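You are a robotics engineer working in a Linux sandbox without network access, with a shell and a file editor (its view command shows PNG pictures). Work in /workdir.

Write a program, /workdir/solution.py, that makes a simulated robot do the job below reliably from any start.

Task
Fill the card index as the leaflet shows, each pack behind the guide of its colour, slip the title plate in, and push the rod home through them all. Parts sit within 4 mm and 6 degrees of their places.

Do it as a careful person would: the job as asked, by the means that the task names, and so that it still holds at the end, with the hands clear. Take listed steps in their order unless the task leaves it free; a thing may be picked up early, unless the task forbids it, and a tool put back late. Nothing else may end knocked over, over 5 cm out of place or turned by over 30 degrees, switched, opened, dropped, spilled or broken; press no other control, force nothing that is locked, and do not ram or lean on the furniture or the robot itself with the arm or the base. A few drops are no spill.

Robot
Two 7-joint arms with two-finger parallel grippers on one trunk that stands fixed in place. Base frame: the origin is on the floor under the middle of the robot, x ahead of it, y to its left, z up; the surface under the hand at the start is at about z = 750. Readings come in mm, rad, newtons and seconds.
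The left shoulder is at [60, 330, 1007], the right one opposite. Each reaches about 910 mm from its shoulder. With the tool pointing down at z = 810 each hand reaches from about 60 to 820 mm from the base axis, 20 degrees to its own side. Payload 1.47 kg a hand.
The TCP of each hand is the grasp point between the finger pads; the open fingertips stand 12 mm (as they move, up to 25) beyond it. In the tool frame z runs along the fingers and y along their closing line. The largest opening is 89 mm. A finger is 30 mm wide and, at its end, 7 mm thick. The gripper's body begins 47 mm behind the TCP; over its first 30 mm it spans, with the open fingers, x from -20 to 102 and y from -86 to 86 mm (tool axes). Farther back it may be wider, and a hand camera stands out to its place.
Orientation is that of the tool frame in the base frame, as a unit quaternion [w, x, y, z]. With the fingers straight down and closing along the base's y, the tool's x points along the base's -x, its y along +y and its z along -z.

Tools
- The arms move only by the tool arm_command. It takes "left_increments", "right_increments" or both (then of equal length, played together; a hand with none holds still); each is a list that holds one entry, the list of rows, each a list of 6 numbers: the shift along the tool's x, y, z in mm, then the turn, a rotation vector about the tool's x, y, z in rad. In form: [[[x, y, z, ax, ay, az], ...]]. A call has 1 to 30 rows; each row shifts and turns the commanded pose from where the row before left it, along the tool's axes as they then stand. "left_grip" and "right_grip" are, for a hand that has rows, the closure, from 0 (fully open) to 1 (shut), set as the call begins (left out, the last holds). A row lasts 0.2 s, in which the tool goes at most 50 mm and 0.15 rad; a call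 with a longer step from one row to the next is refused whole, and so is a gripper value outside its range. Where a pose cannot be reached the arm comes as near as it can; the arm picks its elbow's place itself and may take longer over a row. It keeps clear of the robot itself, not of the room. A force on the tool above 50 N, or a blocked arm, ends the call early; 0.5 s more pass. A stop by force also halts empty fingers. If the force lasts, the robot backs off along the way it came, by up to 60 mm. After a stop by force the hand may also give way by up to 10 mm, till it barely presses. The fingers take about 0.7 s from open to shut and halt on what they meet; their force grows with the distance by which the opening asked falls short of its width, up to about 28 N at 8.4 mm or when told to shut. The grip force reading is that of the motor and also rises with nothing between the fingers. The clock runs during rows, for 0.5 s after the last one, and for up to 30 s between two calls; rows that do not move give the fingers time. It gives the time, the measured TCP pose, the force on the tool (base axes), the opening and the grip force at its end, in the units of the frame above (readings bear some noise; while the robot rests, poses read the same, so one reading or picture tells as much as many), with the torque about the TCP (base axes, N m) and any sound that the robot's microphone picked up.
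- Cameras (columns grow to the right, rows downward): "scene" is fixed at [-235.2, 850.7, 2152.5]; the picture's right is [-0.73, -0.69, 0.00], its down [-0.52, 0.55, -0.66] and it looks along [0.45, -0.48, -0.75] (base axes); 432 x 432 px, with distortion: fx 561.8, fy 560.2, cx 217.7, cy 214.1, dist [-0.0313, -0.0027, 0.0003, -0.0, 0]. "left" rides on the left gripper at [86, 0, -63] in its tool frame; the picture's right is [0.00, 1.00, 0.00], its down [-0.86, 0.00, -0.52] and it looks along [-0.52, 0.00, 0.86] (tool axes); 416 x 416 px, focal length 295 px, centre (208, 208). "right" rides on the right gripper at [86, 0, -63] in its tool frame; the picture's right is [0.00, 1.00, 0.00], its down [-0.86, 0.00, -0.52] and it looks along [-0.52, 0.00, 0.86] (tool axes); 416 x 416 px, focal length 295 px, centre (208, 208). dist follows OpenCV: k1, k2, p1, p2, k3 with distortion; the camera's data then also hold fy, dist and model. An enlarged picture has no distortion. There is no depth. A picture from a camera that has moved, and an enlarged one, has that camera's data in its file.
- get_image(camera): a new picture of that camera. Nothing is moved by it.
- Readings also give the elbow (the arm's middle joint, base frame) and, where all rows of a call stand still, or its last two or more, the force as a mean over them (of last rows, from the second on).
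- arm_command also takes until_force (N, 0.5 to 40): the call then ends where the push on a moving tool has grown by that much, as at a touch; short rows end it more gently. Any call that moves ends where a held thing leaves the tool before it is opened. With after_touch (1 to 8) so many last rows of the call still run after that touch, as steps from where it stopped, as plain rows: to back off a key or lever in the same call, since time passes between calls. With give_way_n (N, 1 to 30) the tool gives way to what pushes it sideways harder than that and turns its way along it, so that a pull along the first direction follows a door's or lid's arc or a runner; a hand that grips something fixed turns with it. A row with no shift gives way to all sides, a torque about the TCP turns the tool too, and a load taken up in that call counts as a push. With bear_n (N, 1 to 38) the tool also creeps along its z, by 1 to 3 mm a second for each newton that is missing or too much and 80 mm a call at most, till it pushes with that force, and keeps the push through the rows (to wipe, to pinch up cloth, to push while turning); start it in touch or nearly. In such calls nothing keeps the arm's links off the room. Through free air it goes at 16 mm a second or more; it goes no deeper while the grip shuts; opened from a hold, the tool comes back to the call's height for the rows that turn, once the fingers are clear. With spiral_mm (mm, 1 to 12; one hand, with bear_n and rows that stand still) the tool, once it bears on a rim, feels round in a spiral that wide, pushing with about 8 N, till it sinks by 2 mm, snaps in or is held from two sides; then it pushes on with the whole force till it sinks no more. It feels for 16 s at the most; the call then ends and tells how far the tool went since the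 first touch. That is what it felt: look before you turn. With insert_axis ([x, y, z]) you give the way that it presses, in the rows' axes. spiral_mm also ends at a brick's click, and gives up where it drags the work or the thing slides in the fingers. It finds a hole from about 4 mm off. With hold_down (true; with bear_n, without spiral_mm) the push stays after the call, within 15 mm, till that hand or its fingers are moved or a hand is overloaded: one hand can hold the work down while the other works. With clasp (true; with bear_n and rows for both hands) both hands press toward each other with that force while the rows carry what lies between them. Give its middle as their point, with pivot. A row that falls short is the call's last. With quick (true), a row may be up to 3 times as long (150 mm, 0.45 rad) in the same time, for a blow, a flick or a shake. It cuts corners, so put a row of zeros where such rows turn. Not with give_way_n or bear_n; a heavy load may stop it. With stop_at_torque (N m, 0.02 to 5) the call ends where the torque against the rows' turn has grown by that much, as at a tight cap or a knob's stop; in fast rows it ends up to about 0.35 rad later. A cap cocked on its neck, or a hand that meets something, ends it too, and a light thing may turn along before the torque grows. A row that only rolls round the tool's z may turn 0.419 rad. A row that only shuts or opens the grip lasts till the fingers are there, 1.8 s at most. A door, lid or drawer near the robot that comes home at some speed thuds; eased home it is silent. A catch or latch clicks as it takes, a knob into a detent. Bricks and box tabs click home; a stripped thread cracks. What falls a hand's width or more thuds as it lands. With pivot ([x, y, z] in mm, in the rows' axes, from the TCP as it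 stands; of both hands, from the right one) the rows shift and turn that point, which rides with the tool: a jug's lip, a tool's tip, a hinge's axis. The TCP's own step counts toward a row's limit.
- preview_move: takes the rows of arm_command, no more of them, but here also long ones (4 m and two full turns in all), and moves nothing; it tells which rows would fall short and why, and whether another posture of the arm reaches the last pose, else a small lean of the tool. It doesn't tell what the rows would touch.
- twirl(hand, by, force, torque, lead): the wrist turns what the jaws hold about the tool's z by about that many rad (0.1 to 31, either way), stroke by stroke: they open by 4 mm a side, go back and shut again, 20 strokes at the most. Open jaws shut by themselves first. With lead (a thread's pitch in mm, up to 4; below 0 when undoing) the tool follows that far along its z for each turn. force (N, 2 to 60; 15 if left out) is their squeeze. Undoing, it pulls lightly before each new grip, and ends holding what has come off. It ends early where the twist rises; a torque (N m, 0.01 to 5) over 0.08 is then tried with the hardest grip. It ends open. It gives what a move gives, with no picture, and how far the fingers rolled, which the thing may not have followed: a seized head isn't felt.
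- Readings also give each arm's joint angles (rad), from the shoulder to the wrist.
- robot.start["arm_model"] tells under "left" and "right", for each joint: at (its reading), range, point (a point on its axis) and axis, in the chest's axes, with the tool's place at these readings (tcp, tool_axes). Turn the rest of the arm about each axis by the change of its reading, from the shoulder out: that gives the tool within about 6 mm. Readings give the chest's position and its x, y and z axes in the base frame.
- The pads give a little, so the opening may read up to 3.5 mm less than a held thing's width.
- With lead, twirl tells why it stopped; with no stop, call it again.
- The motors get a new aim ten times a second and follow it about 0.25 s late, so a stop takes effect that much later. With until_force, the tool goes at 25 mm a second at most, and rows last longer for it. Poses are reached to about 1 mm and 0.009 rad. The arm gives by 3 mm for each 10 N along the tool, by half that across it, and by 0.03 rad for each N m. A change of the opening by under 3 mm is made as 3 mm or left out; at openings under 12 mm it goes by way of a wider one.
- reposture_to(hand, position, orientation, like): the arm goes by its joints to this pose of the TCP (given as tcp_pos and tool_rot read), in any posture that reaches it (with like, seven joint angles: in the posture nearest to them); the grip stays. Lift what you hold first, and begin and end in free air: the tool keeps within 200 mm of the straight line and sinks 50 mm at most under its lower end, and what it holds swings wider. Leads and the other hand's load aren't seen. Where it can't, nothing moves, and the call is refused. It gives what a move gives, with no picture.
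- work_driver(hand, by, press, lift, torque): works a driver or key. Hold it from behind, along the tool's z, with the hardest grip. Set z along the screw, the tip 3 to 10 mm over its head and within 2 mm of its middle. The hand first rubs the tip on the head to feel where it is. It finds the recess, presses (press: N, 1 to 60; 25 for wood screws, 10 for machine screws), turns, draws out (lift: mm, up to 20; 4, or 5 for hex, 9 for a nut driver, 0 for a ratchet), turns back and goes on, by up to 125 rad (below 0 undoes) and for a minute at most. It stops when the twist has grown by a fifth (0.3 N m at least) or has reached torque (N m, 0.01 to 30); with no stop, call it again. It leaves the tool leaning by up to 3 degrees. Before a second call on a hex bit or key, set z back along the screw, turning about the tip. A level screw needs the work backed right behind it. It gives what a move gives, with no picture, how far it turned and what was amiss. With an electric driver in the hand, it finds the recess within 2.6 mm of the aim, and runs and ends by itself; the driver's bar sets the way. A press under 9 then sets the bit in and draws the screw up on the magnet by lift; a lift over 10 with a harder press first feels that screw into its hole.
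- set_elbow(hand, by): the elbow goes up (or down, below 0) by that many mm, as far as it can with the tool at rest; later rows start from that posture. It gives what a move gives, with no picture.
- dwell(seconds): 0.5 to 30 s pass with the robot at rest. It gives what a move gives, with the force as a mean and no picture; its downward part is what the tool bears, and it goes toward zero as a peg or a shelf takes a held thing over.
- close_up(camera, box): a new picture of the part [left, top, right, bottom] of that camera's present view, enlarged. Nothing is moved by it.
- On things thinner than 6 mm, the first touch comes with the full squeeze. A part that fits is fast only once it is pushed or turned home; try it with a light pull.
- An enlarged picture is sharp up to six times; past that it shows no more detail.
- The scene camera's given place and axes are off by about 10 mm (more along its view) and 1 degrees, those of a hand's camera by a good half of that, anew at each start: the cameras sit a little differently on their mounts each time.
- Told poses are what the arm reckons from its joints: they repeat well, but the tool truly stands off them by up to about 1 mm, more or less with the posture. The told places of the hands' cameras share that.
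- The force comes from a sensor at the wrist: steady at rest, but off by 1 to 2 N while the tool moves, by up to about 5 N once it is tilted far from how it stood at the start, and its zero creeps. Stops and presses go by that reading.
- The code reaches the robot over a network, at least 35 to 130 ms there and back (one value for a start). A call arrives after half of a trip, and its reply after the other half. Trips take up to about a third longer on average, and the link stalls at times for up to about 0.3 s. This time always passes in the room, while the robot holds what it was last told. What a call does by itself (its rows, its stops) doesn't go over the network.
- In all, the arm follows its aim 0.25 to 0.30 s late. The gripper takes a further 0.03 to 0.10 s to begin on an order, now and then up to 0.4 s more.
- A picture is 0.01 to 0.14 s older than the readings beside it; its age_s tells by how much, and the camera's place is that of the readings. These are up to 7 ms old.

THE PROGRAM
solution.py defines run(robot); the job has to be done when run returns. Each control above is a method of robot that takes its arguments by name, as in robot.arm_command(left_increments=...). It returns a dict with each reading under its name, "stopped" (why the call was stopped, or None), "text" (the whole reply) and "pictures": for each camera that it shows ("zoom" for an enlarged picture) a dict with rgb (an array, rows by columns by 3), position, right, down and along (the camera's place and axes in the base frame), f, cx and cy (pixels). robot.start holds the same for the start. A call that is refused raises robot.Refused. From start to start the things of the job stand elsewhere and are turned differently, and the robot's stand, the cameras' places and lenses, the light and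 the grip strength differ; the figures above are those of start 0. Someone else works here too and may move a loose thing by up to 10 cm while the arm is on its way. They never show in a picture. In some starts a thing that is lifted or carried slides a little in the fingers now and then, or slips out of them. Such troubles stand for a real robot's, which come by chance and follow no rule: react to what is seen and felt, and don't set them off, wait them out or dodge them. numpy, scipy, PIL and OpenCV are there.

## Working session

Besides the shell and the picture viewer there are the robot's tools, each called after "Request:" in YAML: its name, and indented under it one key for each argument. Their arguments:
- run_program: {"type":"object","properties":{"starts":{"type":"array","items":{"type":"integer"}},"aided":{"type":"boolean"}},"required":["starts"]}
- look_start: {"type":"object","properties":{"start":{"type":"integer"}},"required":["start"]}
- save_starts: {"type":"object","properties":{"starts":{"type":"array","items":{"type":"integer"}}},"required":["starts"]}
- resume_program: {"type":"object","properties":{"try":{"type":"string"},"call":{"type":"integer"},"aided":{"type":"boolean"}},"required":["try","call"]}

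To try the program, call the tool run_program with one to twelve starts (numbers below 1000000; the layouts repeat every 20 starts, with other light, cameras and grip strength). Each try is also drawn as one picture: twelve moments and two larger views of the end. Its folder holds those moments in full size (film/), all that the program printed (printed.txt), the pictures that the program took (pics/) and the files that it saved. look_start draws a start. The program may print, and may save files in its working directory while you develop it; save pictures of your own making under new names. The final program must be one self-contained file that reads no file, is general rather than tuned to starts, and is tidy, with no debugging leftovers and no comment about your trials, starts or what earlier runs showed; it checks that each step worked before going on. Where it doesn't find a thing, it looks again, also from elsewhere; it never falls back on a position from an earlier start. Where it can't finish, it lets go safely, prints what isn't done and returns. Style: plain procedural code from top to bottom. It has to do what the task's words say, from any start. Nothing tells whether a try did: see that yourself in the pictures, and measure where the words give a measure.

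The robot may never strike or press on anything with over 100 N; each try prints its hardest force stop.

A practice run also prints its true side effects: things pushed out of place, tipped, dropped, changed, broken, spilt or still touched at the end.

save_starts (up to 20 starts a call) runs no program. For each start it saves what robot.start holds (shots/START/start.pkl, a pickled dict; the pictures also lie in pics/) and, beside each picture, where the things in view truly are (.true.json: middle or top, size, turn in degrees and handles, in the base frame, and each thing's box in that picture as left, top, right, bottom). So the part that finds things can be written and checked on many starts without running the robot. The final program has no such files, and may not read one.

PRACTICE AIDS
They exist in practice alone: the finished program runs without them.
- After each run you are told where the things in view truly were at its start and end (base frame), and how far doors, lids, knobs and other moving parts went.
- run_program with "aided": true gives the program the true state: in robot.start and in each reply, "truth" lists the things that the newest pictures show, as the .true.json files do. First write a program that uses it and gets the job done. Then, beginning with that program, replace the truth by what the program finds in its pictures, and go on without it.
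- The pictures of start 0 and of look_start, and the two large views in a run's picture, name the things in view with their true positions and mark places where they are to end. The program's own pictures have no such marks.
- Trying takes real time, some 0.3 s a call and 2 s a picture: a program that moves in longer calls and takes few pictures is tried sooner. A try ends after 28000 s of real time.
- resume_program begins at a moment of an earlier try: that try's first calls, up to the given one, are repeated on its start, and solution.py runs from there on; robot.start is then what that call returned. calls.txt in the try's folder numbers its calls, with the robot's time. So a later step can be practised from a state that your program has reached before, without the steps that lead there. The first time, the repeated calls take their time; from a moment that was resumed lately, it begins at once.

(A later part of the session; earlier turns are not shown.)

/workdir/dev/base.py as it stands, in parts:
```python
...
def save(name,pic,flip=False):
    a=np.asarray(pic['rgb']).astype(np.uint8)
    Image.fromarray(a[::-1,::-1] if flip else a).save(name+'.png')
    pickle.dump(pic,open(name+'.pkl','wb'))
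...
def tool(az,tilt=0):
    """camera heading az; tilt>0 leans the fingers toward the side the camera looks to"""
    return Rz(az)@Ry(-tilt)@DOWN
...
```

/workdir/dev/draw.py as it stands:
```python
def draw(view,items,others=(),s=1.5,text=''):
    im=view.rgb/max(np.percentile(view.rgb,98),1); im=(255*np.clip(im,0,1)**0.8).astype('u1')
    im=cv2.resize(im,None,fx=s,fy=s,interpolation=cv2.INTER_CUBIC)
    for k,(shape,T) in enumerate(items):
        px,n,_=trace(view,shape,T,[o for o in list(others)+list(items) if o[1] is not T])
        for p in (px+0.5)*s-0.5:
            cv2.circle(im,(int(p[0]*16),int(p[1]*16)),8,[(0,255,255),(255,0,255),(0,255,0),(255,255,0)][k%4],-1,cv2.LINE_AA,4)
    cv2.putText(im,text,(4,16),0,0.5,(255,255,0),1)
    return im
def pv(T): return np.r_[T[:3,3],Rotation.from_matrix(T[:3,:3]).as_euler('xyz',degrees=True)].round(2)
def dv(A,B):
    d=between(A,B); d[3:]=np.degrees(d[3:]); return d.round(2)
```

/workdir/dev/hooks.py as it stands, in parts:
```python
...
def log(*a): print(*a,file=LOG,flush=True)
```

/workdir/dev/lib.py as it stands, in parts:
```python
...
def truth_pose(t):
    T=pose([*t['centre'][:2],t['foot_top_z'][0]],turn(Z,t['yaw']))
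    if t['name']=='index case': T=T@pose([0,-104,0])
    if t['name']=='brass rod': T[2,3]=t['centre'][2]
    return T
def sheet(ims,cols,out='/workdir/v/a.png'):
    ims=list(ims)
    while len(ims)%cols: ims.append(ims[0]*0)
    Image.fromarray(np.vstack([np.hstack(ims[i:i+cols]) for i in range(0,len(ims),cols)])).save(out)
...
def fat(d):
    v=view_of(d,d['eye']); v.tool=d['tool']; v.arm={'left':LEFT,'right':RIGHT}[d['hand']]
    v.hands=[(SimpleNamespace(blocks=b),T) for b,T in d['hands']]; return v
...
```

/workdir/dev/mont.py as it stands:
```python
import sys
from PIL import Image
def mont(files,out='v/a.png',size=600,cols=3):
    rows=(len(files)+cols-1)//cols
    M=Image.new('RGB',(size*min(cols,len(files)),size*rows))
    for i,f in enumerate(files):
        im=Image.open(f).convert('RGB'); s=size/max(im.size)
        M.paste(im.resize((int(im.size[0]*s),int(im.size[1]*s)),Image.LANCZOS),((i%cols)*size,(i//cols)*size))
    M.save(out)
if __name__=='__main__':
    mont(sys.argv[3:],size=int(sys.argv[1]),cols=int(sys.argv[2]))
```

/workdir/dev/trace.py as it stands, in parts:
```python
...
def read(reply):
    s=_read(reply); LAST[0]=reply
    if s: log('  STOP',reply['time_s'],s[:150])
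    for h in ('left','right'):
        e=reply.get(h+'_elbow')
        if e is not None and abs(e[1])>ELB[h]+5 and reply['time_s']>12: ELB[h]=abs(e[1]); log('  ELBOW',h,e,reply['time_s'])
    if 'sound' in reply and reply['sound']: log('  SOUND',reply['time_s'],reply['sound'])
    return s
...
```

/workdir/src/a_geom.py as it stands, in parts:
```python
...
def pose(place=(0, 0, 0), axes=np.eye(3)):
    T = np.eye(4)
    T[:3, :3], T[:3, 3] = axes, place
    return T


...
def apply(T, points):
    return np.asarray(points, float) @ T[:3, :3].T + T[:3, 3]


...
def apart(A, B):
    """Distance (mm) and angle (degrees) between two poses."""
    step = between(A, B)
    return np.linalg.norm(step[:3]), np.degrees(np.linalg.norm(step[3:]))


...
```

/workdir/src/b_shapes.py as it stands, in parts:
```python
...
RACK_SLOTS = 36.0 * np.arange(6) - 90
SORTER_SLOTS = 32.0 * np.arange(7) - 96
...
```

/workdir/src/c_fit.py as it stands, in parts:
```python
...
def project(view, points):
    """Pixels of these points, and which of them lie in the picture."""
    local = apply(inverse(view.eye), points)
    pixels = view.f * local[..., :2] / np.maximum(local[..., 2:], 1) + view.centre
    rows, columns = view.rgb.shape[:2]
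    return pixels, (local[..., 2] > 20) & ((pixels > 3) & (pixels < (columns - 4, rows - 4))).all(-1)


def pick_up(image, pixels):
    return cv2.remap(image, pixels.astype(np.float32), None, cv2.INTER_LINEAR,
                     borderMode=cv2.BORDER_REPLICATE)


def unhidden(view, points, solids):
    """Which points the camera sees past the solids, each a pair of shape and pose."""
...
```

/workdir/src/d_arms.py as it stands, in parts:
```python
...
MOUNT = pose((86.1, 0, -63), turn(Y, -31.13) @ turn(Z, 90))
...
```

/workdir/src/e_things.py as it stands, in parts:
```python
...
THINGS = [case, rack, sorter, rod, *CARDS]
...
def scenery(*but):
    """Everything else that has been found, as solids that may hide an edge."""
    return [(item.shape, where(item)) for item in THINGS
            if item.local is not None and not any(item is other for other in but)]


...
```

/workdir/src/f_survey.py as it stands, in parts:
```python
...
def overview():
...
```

Request:
run_program:
  starts: [40,41,44,46,47,48,49,50]
  aided: true

```text
start 40: the program ran to its end; ended at 62 s after 46 calls; force stops 0; side effects: none; picture: runs/019_start40/film.png
truly, at the start (base frame, mm): index case middle [610.0, 67.0, 794.0], turned 104.0 degrees; index pack middle [492.0, 299.0, 795.0], turned -2.0 degrees; tab guide middle [558.0, -321.0, 805.0], turned 17.0 degrees; index pack middle [487.0, 191.0, 795.0], turned -2.0 degrees; tab guide middle [529.0, -230.0, 805.0], turned 17.0 degrees; index pack middle [494.0, 371.0, 795.0], turned -2.0 degrees; tab guide middle [568.0, -352.0, 805.0], turned 17.0 degrees; index pack middle [489.0, 227.0, 795.0], turned -2.0 degrees; tab guide middle [520.0, -199.0, 805.0], turned 17.0 degrees; index pack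 middle [493.0, 335.0, 795.0], turned -2.0 degrees; tab guide middle [549.0, -291.0, 805.0], turned 17.0 degrees; index pack middle [490.0, 263.0, 795.0], turned -2.0 degrees; tab guide middle [539.0, -260.0, 805.0], turned 17.0 degrees; back stop middle [662.0, 247.0, 785.0], turned -39.0 degrees; title plate middle [510.0, -169.0, 778.0], turned 17.0 degrees; brass rod middle [752.0, -264.0, 770.0], turned -21.0 degrees
truly, at the end (base frame, mm): index case middle [610.0, 67.0, 794.0], turned 104.0 degrees; index pack middle [492.0, 299.0, 795.0], turned -2.0 degrees; tab guide middle [558.0, -321.0, 805.0], turned 17.0 degrees; index pack middle [487.0, 191.0, 795.0], turned -2.0 degrees; tab guide middle [529.0, -230.0, 805.0], turned 17.0 degrees; index pack middle [494.0, 371.0, 795.0], turned -2.0 degrees; tab guide middle [568.0, -352.0, 805.0], turned 17.0 degrees; index pack middle [489.0, 227.0, 795.0], turned -2.0 degrees; tab guide middle [520.0, -199.0, 805.0], turned 17.0 degrees; index pack middle [493.0, 335.0, 795.0], turned -2.0 degrees; tab guide middle [549.0, -291.0, 805.0], turned 17.0 degrees; index pack middle [490.0, 263.0, 795.0], turned -2.0 degrees; tab guide middle [539.0, -260.0, 805.0], turned 17.0 degrees; back stop middle [662.0, 247.0, 785.0], turned -39.0 degrees; title plate middle [510.0, -169.0, 778.0], turned 17.0 degrees; brass rod middle [752.0, -264.0, 770.0], turned -21.0 degrees

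start 41: the program ran to its end; ended at 59 s after 46 calls; force stops 0; side effects: none; picture: runs/019_start41/film.png
truly, at the start (base frame, mm): index case middle [645.0, -37.0, 794.0], turned -167.0 degrees; index pack middle [560.0, 269.0, 795.0], turned 2.0 degrees; tab guide middle [474.0, -383.0, 805.0], turned -10.0 degrees; index pack middle [563.0, 161.0, 795.0], turned 2.0 degrees; tab guide middle [491.0, -289.0, 805.0], turned -10.0 degrees; index pack middle [558.0, 341.0, 795.0], turned 2.0 degrees; tab guide middle [469.0, -415.0, 805.0], turned -10.0 degrees; index pack middle [562.0, 197.0, 795.0], turned 2.0 degrees; tab guide middle [496.0, -257.0, 805.0], turned -10.0 degrees; index pack middle [559.0, 305.0, 795.0], turned 2.0 degrees; tab guide middle [480.0, -352.0, 805.0], turned -10.0 degrees; index pack middle [561.0, 233.0, 795.0], turned 2.0 degrees; tab guide middle [485.0, -320.0, 805.0], turned -10.0 degrees; back stop middle [698.0, 215.0, 785.0], turned -30.0 degrees; title plate middle [502.0, -226.0, 778.0], turned -10.0 degrees; brass rod middle [705.0, -320.0, 770.0], turned 18.0 degrees
truly, at the end (base frame, mm): index case middle [645.0, -37.0, 794.0], turned -167.0 degrees; index pack middle [560.0, 269.0, 795.0], turned 2.0 degrees; tab guide middle [474.0, -383.0, 805.0], turned -10.0 degrees; index pack middle [563.0, 161.0, 795.0], turned 2.0 degrees; tab guide middle [491.0, -289.0, 805.0], turned -10.0 degrees; index pack middle [558.0, 341.0, 795.0], turned 2.0 degrees; tab guide middle [469.0, -415.0, 805.0], turned -10.0 degrees; index pack middle [562.0, 197.0, 795.0], turned 2.0 degrees; tab guide middle [496.0, -257.0, 805.0], turned -10.0 degrees; index pack middle [559.0, 305.0,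 795.0], turned 2.0 degrees; tab guide middle [480.0, -352.0, 805.0], turned -10.0 degrees; index pack middle [561.0, 233.0, 795.0], turned 2.0 degrees; tab guide middle [485.0, -320.0, 805.0], turned -10.0 degrees; back stop middle [698.0, 215.0, 785.0], turned -30.0 degrees; title plate middle [502.0, -226.0, 778.0], turned -10.0 degrees; brass rod middle [705.0, -320.0, 770.0], turned 18.0 degrees

start 44: the program ran to its end; ended at 61 s after 46 calls; force stops 0; side effects: none; picture: runs/019_start44/film.png
truly, at the start (base frame, mm): index case middle [422.0, 20.0, 794.0], turned 102.0 degrees; index pack middle [417.0, 267.0, 795.0], turned 5.0 degrees; tab guide middle [469.0, -416.0, 805.0], turned 18.0 degrees; index pack middle [427.0, 159.0, 795.0], turned 5.0 degrees; tab guide middle [440.0, -325.0, 805.0], turned 18.0 degrees; index pack middle [411.0, 338.0, 795.0], turned 5.0 degrees; tab guide middle [479.0, -447.0, 805.0], turned 18.0 degrees; index pack middle [424.0, 195.0, 795.0], turned 5.0 degrees; tab guide middle [430.0, -295.0, 805.0], turned 18.0 degrees; index pack middle [414.0, 302.0, 795.0], turned 5.0 degrees; tab guide middle [459.0, -386.0, 805.0], turned 18.0 degrees; index pack middle [420.0, 231.0, 795.0], turned 5.0 degrees; tab guide middle [449.0, -356.0, 805.0], turned 18.0 degrees; back stop middle [598.0, 172.0, 785.0], turned 21.0 degrees; title plate middle [420.0, -264.0, 778.0], turned 18.0 degrees; brass rod middle [597.0, -377.0, 770.0], turned -14.0 degrees
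truly, at the end (base frame, mm): index case middle [422.0, 20.0, 794.0], turned 102.0 degrees; index pack middle [417.0, 267.0, 795.0], turned 5.0 degrees; tab guide middle [469.0, -416.0, 805.0], turned 18.0 degrees; index pack middle [427.0, 159.0, 795.0], turned 5.0 degrees; tab guide middle [440.0, -325.0, 805.0], turned 18.0 degrees; index pack middle [411.0, 338.0, 795.0], turned 5.0 degrees; tab guide middle [479.0, -447.0, 805.0], turned 18.0 degrees; index pack middle [424.0, 195.0, 795.0], turned 5.0 degrees; tab guide middle [430.0, -295.0, 805.0], turned 18.0 degrees; index pack middle [414.0, 302.0, 795.0], turned 5.0 degrees; tab guide middle [459.0, -386.0, 805.0], turned 18.0 degrees; index pack middle [420.0, 231.0, 795.0], turned 5.0 degrees; tab guide middle [449.0, -356.0, 805.0], turned 18.0 degrees; back stop middle [598.0, 172.0, 785.0], turned 21.0 degrees; title plate middle [420.0, -264.0, 778.0], turned 18.0 degrees; brass rod middle [597.0, -377.0, 770.0], turned -14.0 degrees

start 46: the program ran to its end; ended at 62 s after 46 calls; force stops 0; side effects: none; picture: runs/019_start46/film.png
truly, at the start (base frame, mm): index case middle [441.0, -33.0, 794.0], turned 124.0 degrees; index pack middle [329.0, 288.0, 795.0], turned 8.0 degrees; tab guide middle [366.0, -359.0, 805.0], turned -19.0 degrees; index pack middle [344.0, 181.0, 795.0], turned 8.0 degrees; tab guide middle [397.0, -268.0, 805.0], turned -19.0 degrees; index pack middle [318.0, 359.0, 795.0], turned 8.0 degrees; tab guide middle [355.0, -389.0, 805.0], turned -19.0 degrees; index pack middle [339.0, 217.0, 795.0], turned 8.0 degrees; tab guide middle [407.0, -238.0, 805.0], turned -19.0 degrees; index pack middle [324.0, 324.0, 795.0], turned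 8.0 degrees; tab guide middle [376.0, -329.0, 805.0], turned -19.0 degrees; index pack middle [334.0, 252.0, 795.0], turned 8.0 degrees; tab guide middle [386.0, -299.0, 805.0], turned -19.0 degrees; back stop middle [520.0, 372.0, 785.0], turned -23.0 degrees; title plate middle [417.0, -208.0, 778.0], turned -19.0 degrees; brass rod middle [570.0, -279.0, 770.0], turned -16.0 degrees
truly, at the end (base frame, mm): index case middle [441.0, -33.0, 794.0], turned 124.0 degrees; index pack middle [329.0, 288.0, 795.0], turned 8.0 degrees; tab guide middle [366.0, -359.0, 805.0], turned -19.0 degrees; index pack middle [344.0, 181.0, 795.0], turned 8.0 degrees; tab guide middle [397.0, -268.0, 805.0], turned -19.0 degrees; index pack middle [318.0, 359.0, 795.0], turned 8.0 degrees; tab guide middle [355.0, -389.0, 805.0], turned -19.0 degrees; index pack middle [339.0, 217.0, 795.0], turned 8.0 degrees; tab guide middle [407.0, -238.0, 805.0], turned -19.0 degrees; index pack middle [324.0, 324.0, 795.0], turned 8.0 degrees; tab guide middle [376.0, -329.0, 805.0], turned -19.0 degrees; index pack middle [334.0, 252.0, 795.0], turned 8.0 degrees; tab guide middle [386.0, -299.0, 805.0], turned -19.0 degrees; back stop middle [520.0, 372.0, 785.0], turned -23.0 degrees; title plate middle [417.0, -208.0, 778.0], turned -19.0 degrees; brass rod middle [570.0, -279.0, 770.0], turned -16.0 degrees

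start 47: the program ran to its end; ended at 37 s after 30 calls; force stops 0; side effects: none; picture: runs/019_start47/film.png
truly, at the start (base frame, mm): index case middle [625.0, 120.0, 794.0], turned 107.0 degrees; index pack middle [534.0, 484.0, 795.0], turned 1.0 degrees; tab guide middle [554.0, -201.0, 805.0], turned 10.0 degrees; index pack middle [535.0, 376.0, 795.0], turned 1.0 degrees; tab guide middle [538.0, -107.0, 805.0], turned 10.0 degrees; index pack middle [533.0, 556.0, 795.0], turned 1.0 degrees; tab guide middle [560.0, -233.0, 805.0], turned 10.0 degrees; index pack middle [535.0, 412.0, 795.0], turned 1.0 degrees; tab guide middle [532.0, -75.0, 805.0], turned 10.0 degrees; index pack middle [534.0, 520.0, 795.0], turned 1.0 degrees; tab guide middle [549.0, -170.0, 805.0], turned 10.0 degrees; index pack middle [535.0, 448.0, 795.0], turned 1.0 degrees; tab guide middle [543.0, -138.0, 805.0], turned 10.0 degrees; back stop middle [805.0, 373.0, 785.0], turned 39.0 degrees; title plate middle [527.0, -43.0, 778.0], turned 10.0 degrees; brass rod middle [719.0, -125.0, 770.0], turned 8.0 degrees
truly, at the end (base frame, mm): index case middle [625.0, 120.0, 794.0], turned 107.0 degrees; index pack middle [534.0, 484.0, 795.0], turned 1.0 degrees; tab guide middle [554.0, -201.0, 805.0], turned 10.0 degrees; index pack middle [535.0, 376.0, 795.0], turned 1.0 degrees; tab guide middle [538.0, -107.0, 805.0], turned 10.0 degrees; index pack middle [533.0, 556.0, 795.0], turned 1.0 degrees; tab guide middle [560.0, -233.0, 805.0], turned 10.0 degrees; index pack middle [535.0, 412.0, 795.0], turned 1.0 degrees; tab guide middle [532.0, -75.0, 805.0], turned 10.0 degrees; index pack middle [534.0, 520.0, 795.0], turned 1.0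 degrees; tab guide middle [549.0, -170.0, 805.0], turned 10.0 degrees; index pack middle [535.0, 448.0, 795.0], turned 1.0 degrees; tab guide middle [543.0, -138.0, 805.0], turned 10.0 degrees; back stop middle [805.0, 373.0, 785.0], turned 39.0 degrees; title plate middle [527.0, -43.0, 778.0], turned 10.0 degrees; brass rod middle [719.0, -125.0, 770.0], turned 8.0 degrees
the right hand did not get there (out of reach)

start 48: the program ran to its end; ended at 62 s after 46 calls; force stops 0; side effects: none; picture: runs/019_start48/film.png
truly, at the start (base frame, mm): index case middle [498.0, 44.0, 794.0], turned 56.0 degrees; index pack middle [373.0, 462.0, 795.0], turned 6.0 degrees; tab guide middle [336.0, -281.0, 805.0], turned -16.0 degrees; index pack middle [384.0, 354.0, 795.0], turned 6.0 degrees; tab guide middle [362.0, -188.0, 805.0], turned -16.0 degrees; index pack middle [366.0, 534.0, 795.0], turned 6.0 degrees; tab guide middle [328.0, -312.0, 805.0], turned -16.0 degrees; index pack middle [381.0, 390.0, 795.0], turned 6.0 degrees; tab guide middle [370.0, -157.0, 805.0], turned -16.0 degrees; index pack middle [370.0, 498.0, 795.0], turned 6.0 degrees; tab guide middle [345.0, -250.0, 805.0], turned -16.0 degrees; index pack middle [377.0, 426.0, 795.0], turned 6.0 degrees; tab guide middle [353.0, -219.0, 805.0], turned -16.0 degrees; back stop middle [527.0, 423.0, 785.0], turned 4.0 degrees; title plate middle [379.0, -127.0, 778.0], turned -16.0 degrees; brass rod middle [521.0, -269.0, 770.0], turned -3.0 degrees
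truly, at the end (base frame, mm): index case middle [498.0, 44.0, 794.0], turned 56.0 degrees; index pack middle [373.0, 462.0, 795.0], turned 6.0 degrees; tab guide middle [336.0, -281.0, 805.0], turned -16.0 degrees; index pack middle [384.0, 354.0, 795.0], turned 6.0 degrees; tab guide middle [362.0, -188.0, 805.0], turned -16.0 degrees; index pack middle [366.0, 534.0, 795.0], turned 6.0 degrees; tab guide middle [328.0, -312.0, 805.0], turned -16.0 degrees; index pack middle [381.0, 390.0, 795.0], turned 6.0 degrees; tab guide middle [370.0, -157.0, 805.0], turned -16.0 degrees; index pack middle [370.0, 498.0, 795.0], turned 6.0 degrees; tab guide middle [345.0, -250.0, 805.0], turned -16.0 degrees; index pack middle [377.0, 426.0, 795.0], turned 6.0 degrees; tab guide middle [353.0, -219.0, 805.0], turned -16.0 degrees; back stop middle [527.0, 423.0, 785.0], turned 4.0 degrees; title plate middle [379.0, -127.0, 778.0], turned -16.0 degrees; brass rod middle [521.0, -269.0, 770.0], turned -3.0 degrees

start 49: the program ran to its end; ended at 34 s after 27 calls; force stops 0; side effects: none; picture: runs/019_start49/film.png
truly, at the start (base frame, mm): index case middle [506.0, 116.0, 794.0], turned 158.0 degrees; index pack middle [374.0, 408.0, 795.0], turned 18.0 degrees; tab guide middle [327.0, -278.0, 805.0], turned -28.0 degrees; index pack middle [407.0, 305.0, 795.0], turned 18.0 degrees; tab guide middle [372.0, -194.0, 805.0], turned -28.0 degrees; index pack middle [351.0, 476.0, 795.0], turned 18.0 degrees; tab guide middle [312.0, -307.0, 805.0], turned -28.0 degrees; index pack middle [396.0, 339.0, 795.0], turned 18.0 degrees; tab guide middle [387.0, -165.0, 805.0], turned -28.0 degrees; index pack middle [363.0, 442.0, 795.0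], turned 18.0 degrees; tab guide middle [342.0, -250.0, 805.0], turned -28.0 degrees; index pack middle [385.0, 374.0, 795.0], turned 18.0 degrees; tab guide middle [357.0, -222.0, 805.0], turned -28.0 degrees; back stop middle [545.0, 275.0, 785.0], turned 1.0 degrees; title plate middle [402.0, -137.0, 778.0], turned -28.0 degrees; brass rod middle [598.0, -275.0, 770.0], turned 26.0 degrees
truly, at the end (base frame, mm): index case middle [506.0, 116.0, 794.0], turned 158.0 degrees; index pack middle [374.0, 408.0, 795.0], turned 18.0 degrees; tab guide middle [327.0, -278.0, 805.0], turned -28.0 degrees; index pack middle [407.0, 305.0, 795.0], turned 18.0 degrees; index pack middle [351.0, 476.0, 795.0], turned 18.0 degrees; tab guide middle [312.0, -307.0, 805.0], turned -28.0 degrees; index pack middle [396.0, 339.0, 795.0], turned 18.0 degrees; tab guide middle [387.0, -165.0, 805.0], turned -28.0 degrees; index pack middle [363.0, 442.0, 795.0], turned 18.0 degrees; tab guide middle [342.0, -250.0, 805.0], turned -28.0 degrees; index pack middle [385.0, 374.0, 795.0], turned 18.0 degrees; back stop middle [545.0, 275.0, 785.0], turned 1.0 degrees; title plate middle [402.0, -137.0, 778.0], turned -28.0 degrees; brass rod middle [598.0, -275.0, 770.0], turned 26.0 degrees; leaflet middle [738.0, 100.0, 883.0], turned -87.0 degrees; pack sorter middle [379.0, 391.0, 763.0], turned 18.0 degrees
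the right hand did not get there (out of reach)

start 50: the program ran to its end; ended at 61 s after 46 calls; force stops 0; side effects: none; picture: runs/019_start50/film.png
truly, at the start (base frame, mm): index case middle [594.0, -15.0, 794.0], turned -92.0 degrees; index pack middle [512.0, 291.0, 795.0], turned 11.0 degrees; tab guide middle [602.0, -364.0, 805.0], turned 35.0 degrees; index pack middle [532.0, 185.0, 795.0], turned 11.0 degrees; tab guide middle [547.0, -285.0, 805.0], turned 35.0 degrees; index pack middle [499.0, 361.0, 795.0], turned 11.0 degrees; tab guide middle [620.0, -391.0, 805.0], turned 35.0 degrees; index pack middle [525.0, 220.0, 795.0], turned 11.0 degrees; tab guide middle [529.0, -259.0, 805.0], turned 35.0 degrees; index pack middle [505.0, 326.0, 795.0], turned 11.0 degrees; tab guide middle [584.0, -338.0, 805.0], turned 35.0 degrees; index pack middle [519.0, 255.0, 795.0], turned 11.0 degrees; tab guide middle [566.0, -312.0, 805.0], turned 35.0 degrees; back stop middle [739.0, 262.0, 785.0], turned -19.0 degrees; title plate middle [511.0, -233.0, 778.0], turned 35.0 degrees; brass rod middle [737.0, -241.0, 770.0], turned -1.0 degrees
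truly, at the end (base frame, mm): index case middle [594.0, -15.0, 794.0], turned -92.0 degrees; index pack middle [512.0, 291.0, 795.0], turned 11.0 degrees; tab guide middle [602.0, -364.0, 805.0], turned 35.0 degrees; index pack middle [532.0, 185.0, 795.0], turned 11.0 degrees; tab guide middle [547.0, -285.0, 805.0], turned 35.0 degrees; index pack middle [499.0, 361.0, 795.0], turned 11.0 degrees; tab guide middle [620.0, -391.0, 805.0], turned 35.0 degrees; index pack middle [525.0, 220.0, 795.0], turned 11.0 degrees; tab guide middle [529.0, -259.0, 805.0], turned 35.0 degrees; index pack middle [505.0, 326.0, 795.0], turned 11.0 degrees; tab guide middle [584.0, -338.0, 805.0], turned 35.0 degrees; index pack middle [519.0, 255.0, 795.0], turned 11.0 degrees; tab guide middle [566.0, -312.0, 805.0], turned 35.0 degrees; back stop middle [739.0, 262.0, 785.0], turned -19.0 degrees; title plate middle [511.0, -233.0, 778.0], turned 35.0 degrees; brass rod middle [737.0, -241.0, 770.0], turned -1.0 degrees
```

```bash
cd /workdir && cat runs/019_start47/log.txt runs/019_start49/log.txt; python3 dev/mont.py 600 2 $(ls runs/019_start47/film/* | tail -1) $(ls runs/019_start49/film/* | tail -1); ls runs/019_start47/film; cat > dev/t10.py <<'E'
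exec(open('/workdir/dev/lib.py').read())
ims=[]
for r in sys.argv[1:]:
    D=pickle.load(open(f'runs/{r}/overview.pkl','rb'))
    ims+=[D['views'][i]['rgb'] for i in (2,3,1,0)]
sheet(ims,4,'v/b.png')
E
python3 dev/t10.py 019_start40 019_start44 019_start47 019_start49
```

```text
  fit 001 case r 0.81 d [ 1.33  5.83 -1.32  0.58 -0.72 -0.49] at [718.49 149.97 748.68   0.59  -0.71 106.5 ]
  fit 002 case r 0.79 d [-6.    5.41 -0.32  0.52 -0.16 -0.86] at [721.03 143.09 749.68   0.53  -0.16 106.14]
  fit 003 case r 0.84 d [-8.9  -1.16  2.94 -0.07  0.65 -1.  ] at [728.16 142.23 752.94  -0.07   0.65 106.  ]
  fit 001 case r 0.74 d [ 6.2  -1.7   8.54 -0.11 -0.34  1.  ] at [539.85 216.32 758.54  -0.11  -0.33 159.  ]
  fit 002 case r 0.77 d [10.53  0.2   6.25  0.23 -0.97  0.88] at [535.12 216.19 756.25   0.22  -0.97 158.87]
00_0s.png
01_8s.png
02_8s.png
03_14s.png
04_20s.png
05_24s.png
06_24s.png
07_24s.png
08_31s.png
09_36s.png
10_36s.png
11_37s.png
```

View /workdir/v/a.png

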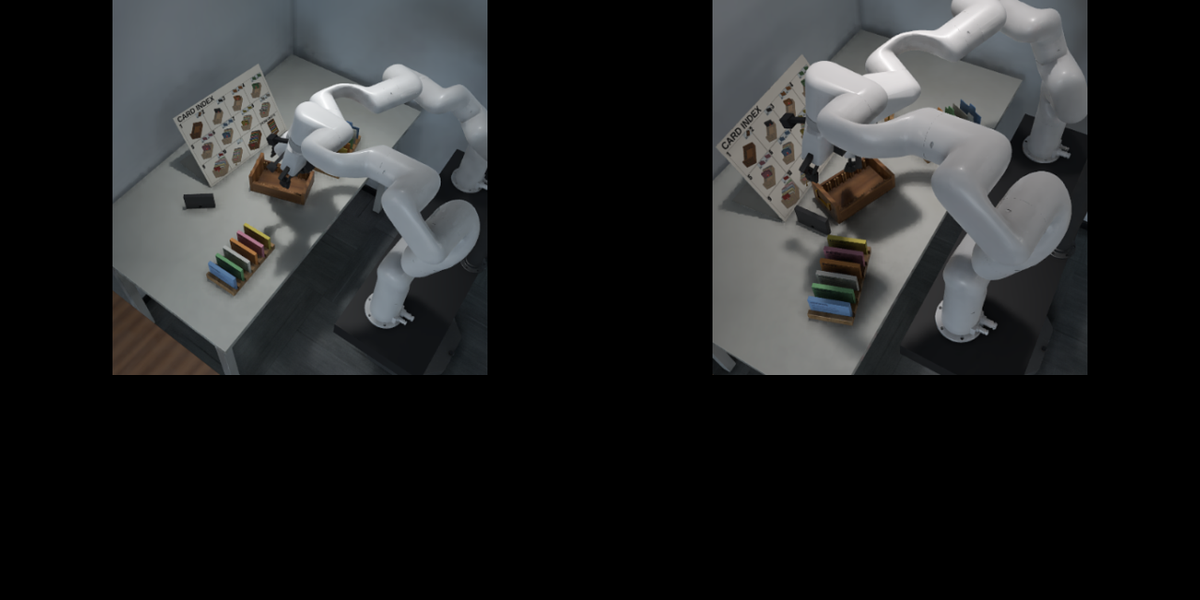

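View /workdir/v/b.png

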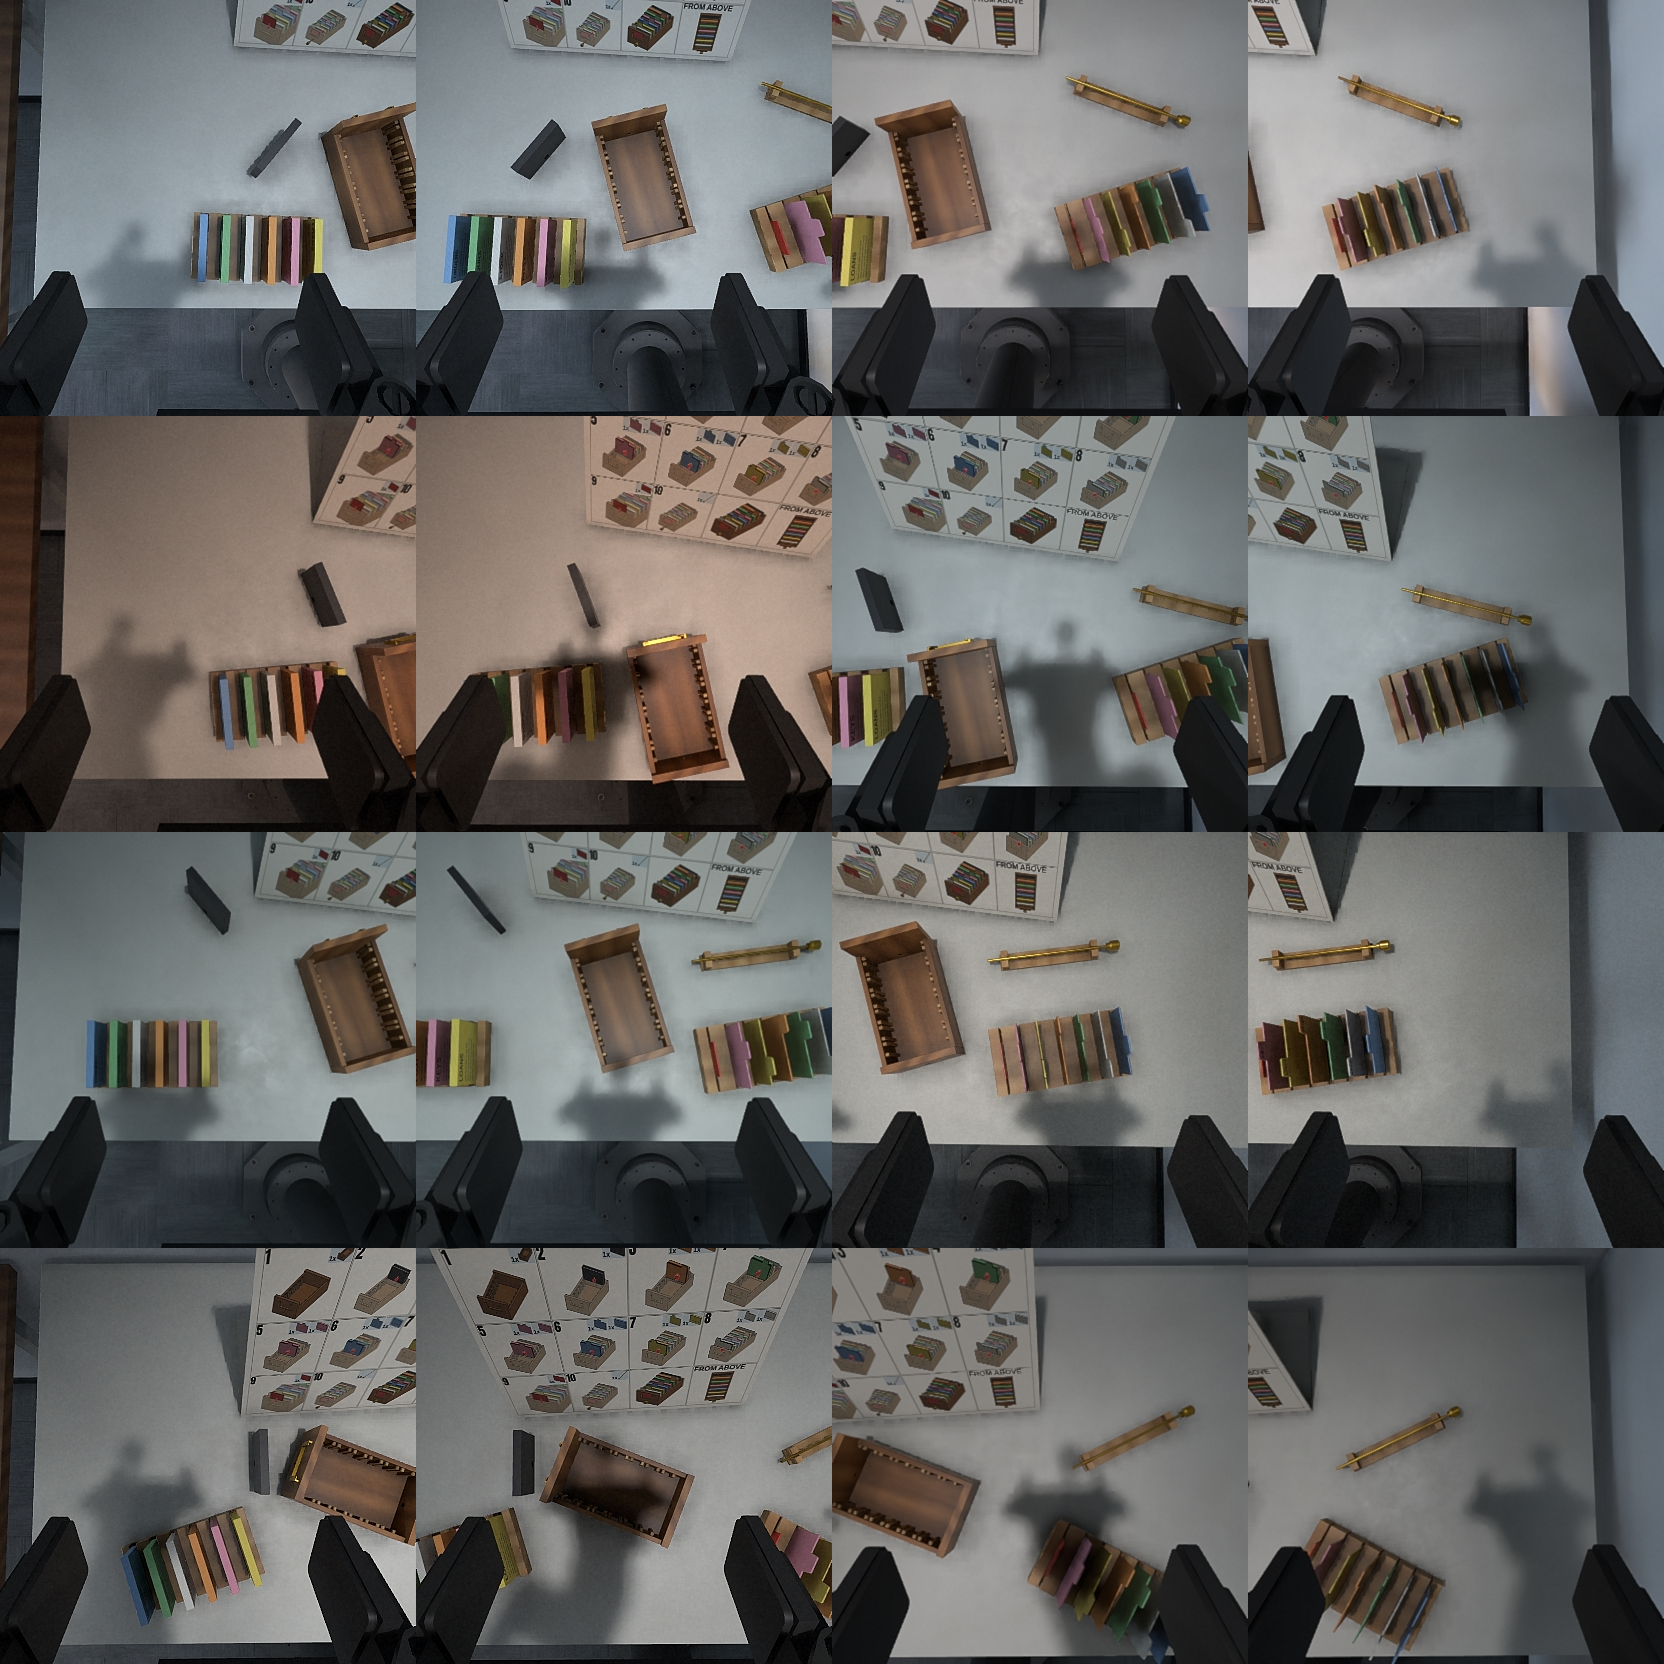

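```bash
cd /workdir && cat >> dev/lib.py <<'E'
def load_overview(r,calibrated=True):
    D=pickle.load(open(r+'/overview.pkl','rb')); V=[fat(d) for d in D['views']]
    for v in V: v.eye=v.tool@(D['mounts'][v.arm.name] if calibrated else MOUNT)
    TR=D['truth']
    def named(n):
        out=[]
        for T in sorted([truth_pose(t) for t in TR if t['name']==n],key=lambda T:T[1,3]):
            if not out or apart(out[-1],T)[0]>3: out.append(T)
        return out
    P=named('index pack'); G=named('tab guide'); t={}
    t['case']=named('index case')[0]; t['back stop']=named('back stop')[0]; t['rod']=named('brass rod')[0]
    t['rack']=P[0]@pose((0,90,-8)); t['sorter']=named('title plate')[0]@pose((0,-96,-8))
    for c,y in zip('yellow pink orange grey green blue'.split(),RACK_SLOTS): t[c+' pack']=t['rack']@pose((0,y,8))
    for c,y in zip('blue grey green orange yellow pink'.split(),SORTER_SLOTS): t[c+' guide']=t['sorter']@pose((0,y,8))
    t['title plate']=t['sorter']@pose((0,96,8))
    return V,t,D
GOOD=[r for r in sorted(glob.glob('/workdir/runs/01[7-9]_*')) if r[-2:] not in('47','49') and glob.glob(r+'/overview.pkl')]
E
cat > dev/t11.py <<'E'
exec(open('/workdir/dev/lib.py').read())
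def balanced(view):
    logs=np.log(view.rgb+4); grey=logs.mean(2)
    r,g,b=np.moveaxis(logs-np.median(logs[grey>np.percentile(grey,60)],axis=0),2,0)
    return np.dstack([(r+g+b)/3,r-b,g-(r+b)/2])
def skin(shape,n=400):
    rnd=np.random.default_rng(0); B=shape.blocks; k=rnd.choice(len(B),n,p=np.prod(B[:,1]-B[:,0],1)/np.prod(B[:,1]-B[:,0],1).sum())
    return B[k,0]+rnd.uniform(.15,.85,(n,3))*(B[k,1]-B[k,0])
S={}
for r in GOOD:
    V,t,D=load_overview(r)
    for it in THINGS: it.base,it.local=None,t[it.name]
    for it in THINGS:
        P=apply(it.local,skin(it.shape)); c=[]
        for v in V:
            s=unhidden(v,P,scenery(it)); 
            if s.any(): c.append(pick_up(balanced(v),project(v,P[s])[0][None])[0])
        c=np.vstack(c); S.setdefault(it.name,[]).append(np.r_[np.median(c,0),np.percentile(c,85,0)-np.percentile(c,15,0)])
for k,a in S.items():
    a=np.array(a); print(f'{k:14}',a.mean(0)[:3],'min',a.min(0)[:3],'max',a.max(0)[:3],'spread',a.mean(0)[3:]/2)
E
python3 dev/t11.py
```

```text
case           [-0.59  0.5  -0.02] min [-0.63  0.46 -0.03] max [-0.53  0.54 -0.01] spread [0.46 0.25 0.04]
rack           [-0.79  0.33  0.01] min [-1.27  0.22 -0.01] max [-0.54  0.54  0.03] spread [0.51 0.21 0.05]
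sorter         [-0.73  0.39 -0.  ] min [-1.19  0.32 -0.01] max [-0.45  0.56  0.01] spread [0.46 0.17 0.03]
rod            [-0.78  1.    0.28] min [-0.95  0.89  0.22] max [-0.64  1.06  0.33] spread [0.37 0.26 0.12]
back stop      [-1.2  -0.05 -0.01] min [-1.46 -0.08 -0.02] max [-0.94 -0.02 -0.  ] spread [0.27 0.04 0.02]
orange pack    [-1.44  0.92  0.04] min [-1.63  0.83  0.02] max [-1.32  0.98  0.06] spread [0.68 0.25 0.07]
orange guide   [-1.49  0.92  0.09] min [-1.79  0.73  0.03] max [-0.87  1.11  0.17] spread [0.32 0.18 0.05]
green pack     [-0.93 -0.06  0.31] min [-2.31 -0.18  0.28] max [-0.11  0.04  0.34] spread [0.59 0.09 0.06]
green guide    [-1.21  0.14  0.26] min [-1.72  0.03  0.2 ] max [-0.48  0.3   0.3 ] spread [0.32 0.11 0.06]
pink pack      [-1.02  0.37 -0.24] min [-1.41  0.16 -0.26] max [-0.15  0.54 -0.23] spread [0.61 0.23 0.05]
pink guide     [-0.95  0.35 -0.22] min [-1.13  0.21 -0.25] max [-0.63  0.43 -0.19] spread [0.43 0.2  0.08]
blue pack      [-0.41 -0.52  0.02] min [-2.03 -0.67 -0.  ] max [-0.08 -0.46  0.07] spread [0.51 0.06 0.03]
blue guide     [-1.02 -0.36 -0.02] min [-1.7  -0.44 -0.05] max [-0.43 -0.25 -0.01] spread [0.29 0.1  0.02]
yellow pack    [-0.66  0.78  0.28] min [-0.9   0.69  0.26] max [-0.1   0.93  0.34] spread [0.4  0.12 0.05]
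yellow guide   [-1.55  0.93  0.22] min [-2.32  0.78  0.14] max [-1.35  1.1   0.26] spread [0.24 0.18 0.07]
grey pack      [-1.02  0.1   0.  ] min [-1.88  0.   -0.01] max [0.02 0.19 0.02] spread [0.78 0.15 0.05]
grey guide     [-1.03  0.05  0.01] min [-1.31  0.01 -0.  ] max [-0.61  0.09  0.03] spread [0.37 0.09 0.03]
title plate    [-1.16  0.99 -0.22] min [-1.7   0.74 -0.36] max [-0.89  1.33 -0.11] spread [0.23 0.22 0.11]
```

```bash
cd /workdir && grep -n -A60 "== rod" runs/018_start23/log.txt | cut -c1-170; grep -o '"name": "brass rod".\{0,400\}' -h shots/0/pics/*scene*.true.json | head -2; python3 - <<'E'
import json,glob
for f in glob.glob('/workdir/shots/0/**/*.true.json',recursive=True)[:1]:
    d=json.load(open(f)); d=d if isinstance(d,list) else d.get('things',d)
    seen=set()
    for t in d:
        if t['name'] not in seen: seen.add(t['name']); print(t)
E
```

```text
315:== rod call 607 t 863.9
316-  jaws 870.5 right 17 17.9 0.0 F [-0.3  0.6  0.1]
317-  fit 152 rod r 0.69 d [-0.01 -0.   -0.   -0.    0.    0.46] at [ 636.99 -342.    770.     -0.      0.    -11.54]
318-  fit 153 rod r 0.63 d [-0.02  0.   -0.   -0.   -0.    0.22] at [ 636.97 -341.99  770.     -0.      0.    -11.32]
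319-  settle right 1.5 [-0.17 -0.14 -0.8 ] 0.3 F [-0.1  0.5  0.2] w 17.9 j3 -0.024
320-  glide 879.0 right {'pace': 3, 'until_force': 4} miss [ 0.09  0.12  0.4   0.18  0.15 -0.2 ] F [-0.2  0.8  0.1] w 17.9 False
321-  jaws 880.2 right 0 4.9 25.8 F [-0.1  0.7  0.1]
322-  fit 154 case r 0.0 d [0. 0. 0. 0. 0. 0.] at [378.72  -8.37 750.     0.     0.   -89.19]
323-  MOVED case [378.72  -8.37 750.35  -0.08   0.02 -89.19] [377.02  -8.82 750.     0.     0.   -89.  ]
324-  fit 155 case r 0.0 d [0. 0. 0. 0. 0. 0.] at [377.02  -8.82 750.     0.     0.   -89.  ]
325-  glide 903.3 right {'pace': 5, 'until_force': 5} miss [-0.55 -0.57  0.5  -0.12  0.11  0.31] F [-0.1  0.7 -0.5] w 4.9 False
326-  fit 156 case l 0.76 d [-1.25  1.7   0.56  0.05  0.03 -0.42] at [378.7   -7.53 750.56   0.05   0.03 -89.42]
327-  fit 157 case l 0.77 d [-1.8   1.31  0.87  0.04  0.35 -0.55] at [378.3   -6.99 750.87   0.04   0.35 -89.55]
328-  fit 158 rod ll 0.87 d [ 1.29  0.    0.51 -0.38 -0.   -0.09] at [247.98 -12.93 770.12  -0.5    0.11 -89.4 ]
329-  fit 159 case l 0.77 d [-1.28  1.18  0.68  0.01  0.27 -0.58] at [378.18  -7.52 750.68   0.01   0.27 -89.58]
330-  fit 160 case l 0.78 d [-1.03  1.84  0.27  0.1   0.13 -0.42] at [378.84  -7.76 750.27   0.1    0.13 -89.42]
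331-  fit 161 rod ll 0.87 d [-0.2   0.    0.53 -0.09 -0.    0.02] at [251.58 -11.26 770.42  -0.25  -0.35 -89.38]
332-  glide 925.6 right {'pace': 3, 'until_force': 6} miss [-0.42  0.43 -0.    0.12 -0.1   0.04] F [ 0.   0.3 -0.4] w 4.9 False
333-  glide 928.5 right {'pace': 3, 'until_force': 6} miss [ 0.08  0.01 -0.31  0.12 -0.1  -0.19] F [ 0.   0.6 -0.5] w 4.9 False
334-  glide 931.5 right {'pace': 3, 'until_force': 6} miss [-0.03  0.09 -0.7   0.   -0.1  -0.08] F [-0.2  0.7 -0.2] w 4.9 False
335-  glide 934.4 right {'pace': 3, 'until_force': 6} miss [ 0.17 -0.43 -1.11  0.   -0.1  -0.08] F [-0.1  0.8 -0.5] w 4.9 False
336-  glide 936.8 right {'pace': 3, 'until_force': 6} miss [ 0.06 -0.03 -0.4   0.12 -0.1  -0.08] F [-0.1  0.8 -0.8] w 4.9 False
337-  jaws 938.0 right 20 20.9 0.1 F [-0.2  1.   0. ]
338-  jaws 940.7 right 0 0.0 22.8 F [-0.1  0.6 -0.1]
339-  glide 944.8 right {'pace': 5, 'until_force': 5} miss [ 0.03  0.57 -0.1  -0.11 -0.   -0.03] F [-0.1  0.6  0.2] w 0.0 False
340-  glide 948.8 right {'pace': 3, 'until_force': 15} miss [0.12 0.59 0.1  0.23 0.46 0.08] F [-0.1  0.8  0.3] w 0.0 False
341-  glide 951.8 right {'pace': 3, 'until_force': 15} miss [ 0.41  0.87  0.1  -0.11 -0.   -0.03] F [-0.5  0.4  0.1] w 0.0 False
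342-  glide 953.5 right {'pace': 3, 'until_force': 15} miss [ 0.52  0.3   0.2  -0.11 -0.   -0.03] F [-0.2  0.4  0. ] w 0.0 False
343-  glide 954.7 right {'pace': 3, 'until_force': 15} miss [ 0.42  0.31 -0.1  -0.11 -0.   -0.03] F [0.  0.5 0.1] w 0.0 False
344-  glide 956.0 right {'pace': 3, 'until_force': 15} miss [-0.08  0.31  0.7  -0.11 -0.   -0.03] F [-0.2  0.5 -0.2] w 0.0 False
345-  glide 957.2 right {'pace': 3, 'until_force': 15} miss [ 0.62  0.14  0.2  -0.12  0.11 -0.03] F [-3.   1.   0.3] w 0.0 False
346-  glide 958.4 right {'pace': 3, 'until_force': 15} miss [ 1.32  0.16  0.2  -0.12  0.11 -0.03] F [-3.7  0.6  1.1] w 0.0 False
347-  fit 162 case l 0.75 d [-1.41  5.93  0.81  0.02  0.28 -0.42] at [382.92  -7.3  750.81   0.02   0.28 -89.42]
348-  fit 163 rod l 0.43 d [ 0.01 -0.    0.01 -0.01  0.    0.  ] at [469.5   -7.21 770.01  -0.01   0.   -89.  ]
"name": "brass rod", "centre": [752.0, -264.0, 770.0], "size": [18.0, 235.0, 18.0], "yaw": -21.0, "tilt": 15, "foot_top_z": [759.0, 781.0], "box": [254, 143, 267, 150]}]}
{'name': 'index case', 'centre': [610.0, 67.0, 794.0], 'size': [123.0, 220.0, 88.0], 'yaw': 104.0, 'tilt': 0, 'foot_top_z': [750.0, 838.0], 'box': [160, 188, 228, 257]}
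{'name': 'index pack', 'centre': [492.0, 299.0, 795.0], 'size': [105.0, 12.0, 74.0], 'yaw': -2.0, 'tilt': 0, 'foot_top_z': [758.0, 832.0], 'box': [157, 268, 185, 306]}
{'name': 'tab guide', 'centre': [558.0, -321.0, 805.0], 'size': [105.0, 2.0, 94.0], 'yaw': 17.0, 'tilt': 0, 'foot_top_z': [758.0, 852.0], 'box': [276, 155, 304, 177]}
{'name': 'back stop', 'centre': [662.0, 247.0, 785.0], 'size': [105.0, 14.0, 70.0], 'yaw': -39.0, 'tilt': 0, 'foot_top_z': [750.0, 820.0], 'box': [142, 226, 150, 266]}
{'name': 'title plate', 'centre': [510.0, -169.0, 778.0], 'size': [60.0, 2.0, 40.0], 'yaw': 17.0, 'tilt': 0, 'foot_top_z': [758.0, 798.0]}
{'name': 'brass rod', 'centre': [752.0, -264.0, 770.0], 'size': [18.0, 235.0, 18.0], 'yaw': -21.0, 'tilt': 15, 'foot_top_z': [759.0, 781.0], 'box': [254, 143, 267, 150]}
```

```bash
cd /workdir && python3 - <<'E'
from PIL import Image
M=Image.new('RGB',(1872,1248))
M.paste(Image.open('runs/018_start23/f152.jpg'),(0,0)); M.paste(Image.open('runs/018_start23/f161.jpg'),(624,0)); M.paste(Image.open('runs/018_start23/f153.jpg'),(0,624)); M.paste(Image.open('runs/018_start23/f154.jpg'),(624,624)); M.paste(Image.open('runs/018_start23/f163.jpg'),(1248,624)); M.save('v/a.png')
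E
```

```text
(no output)
```

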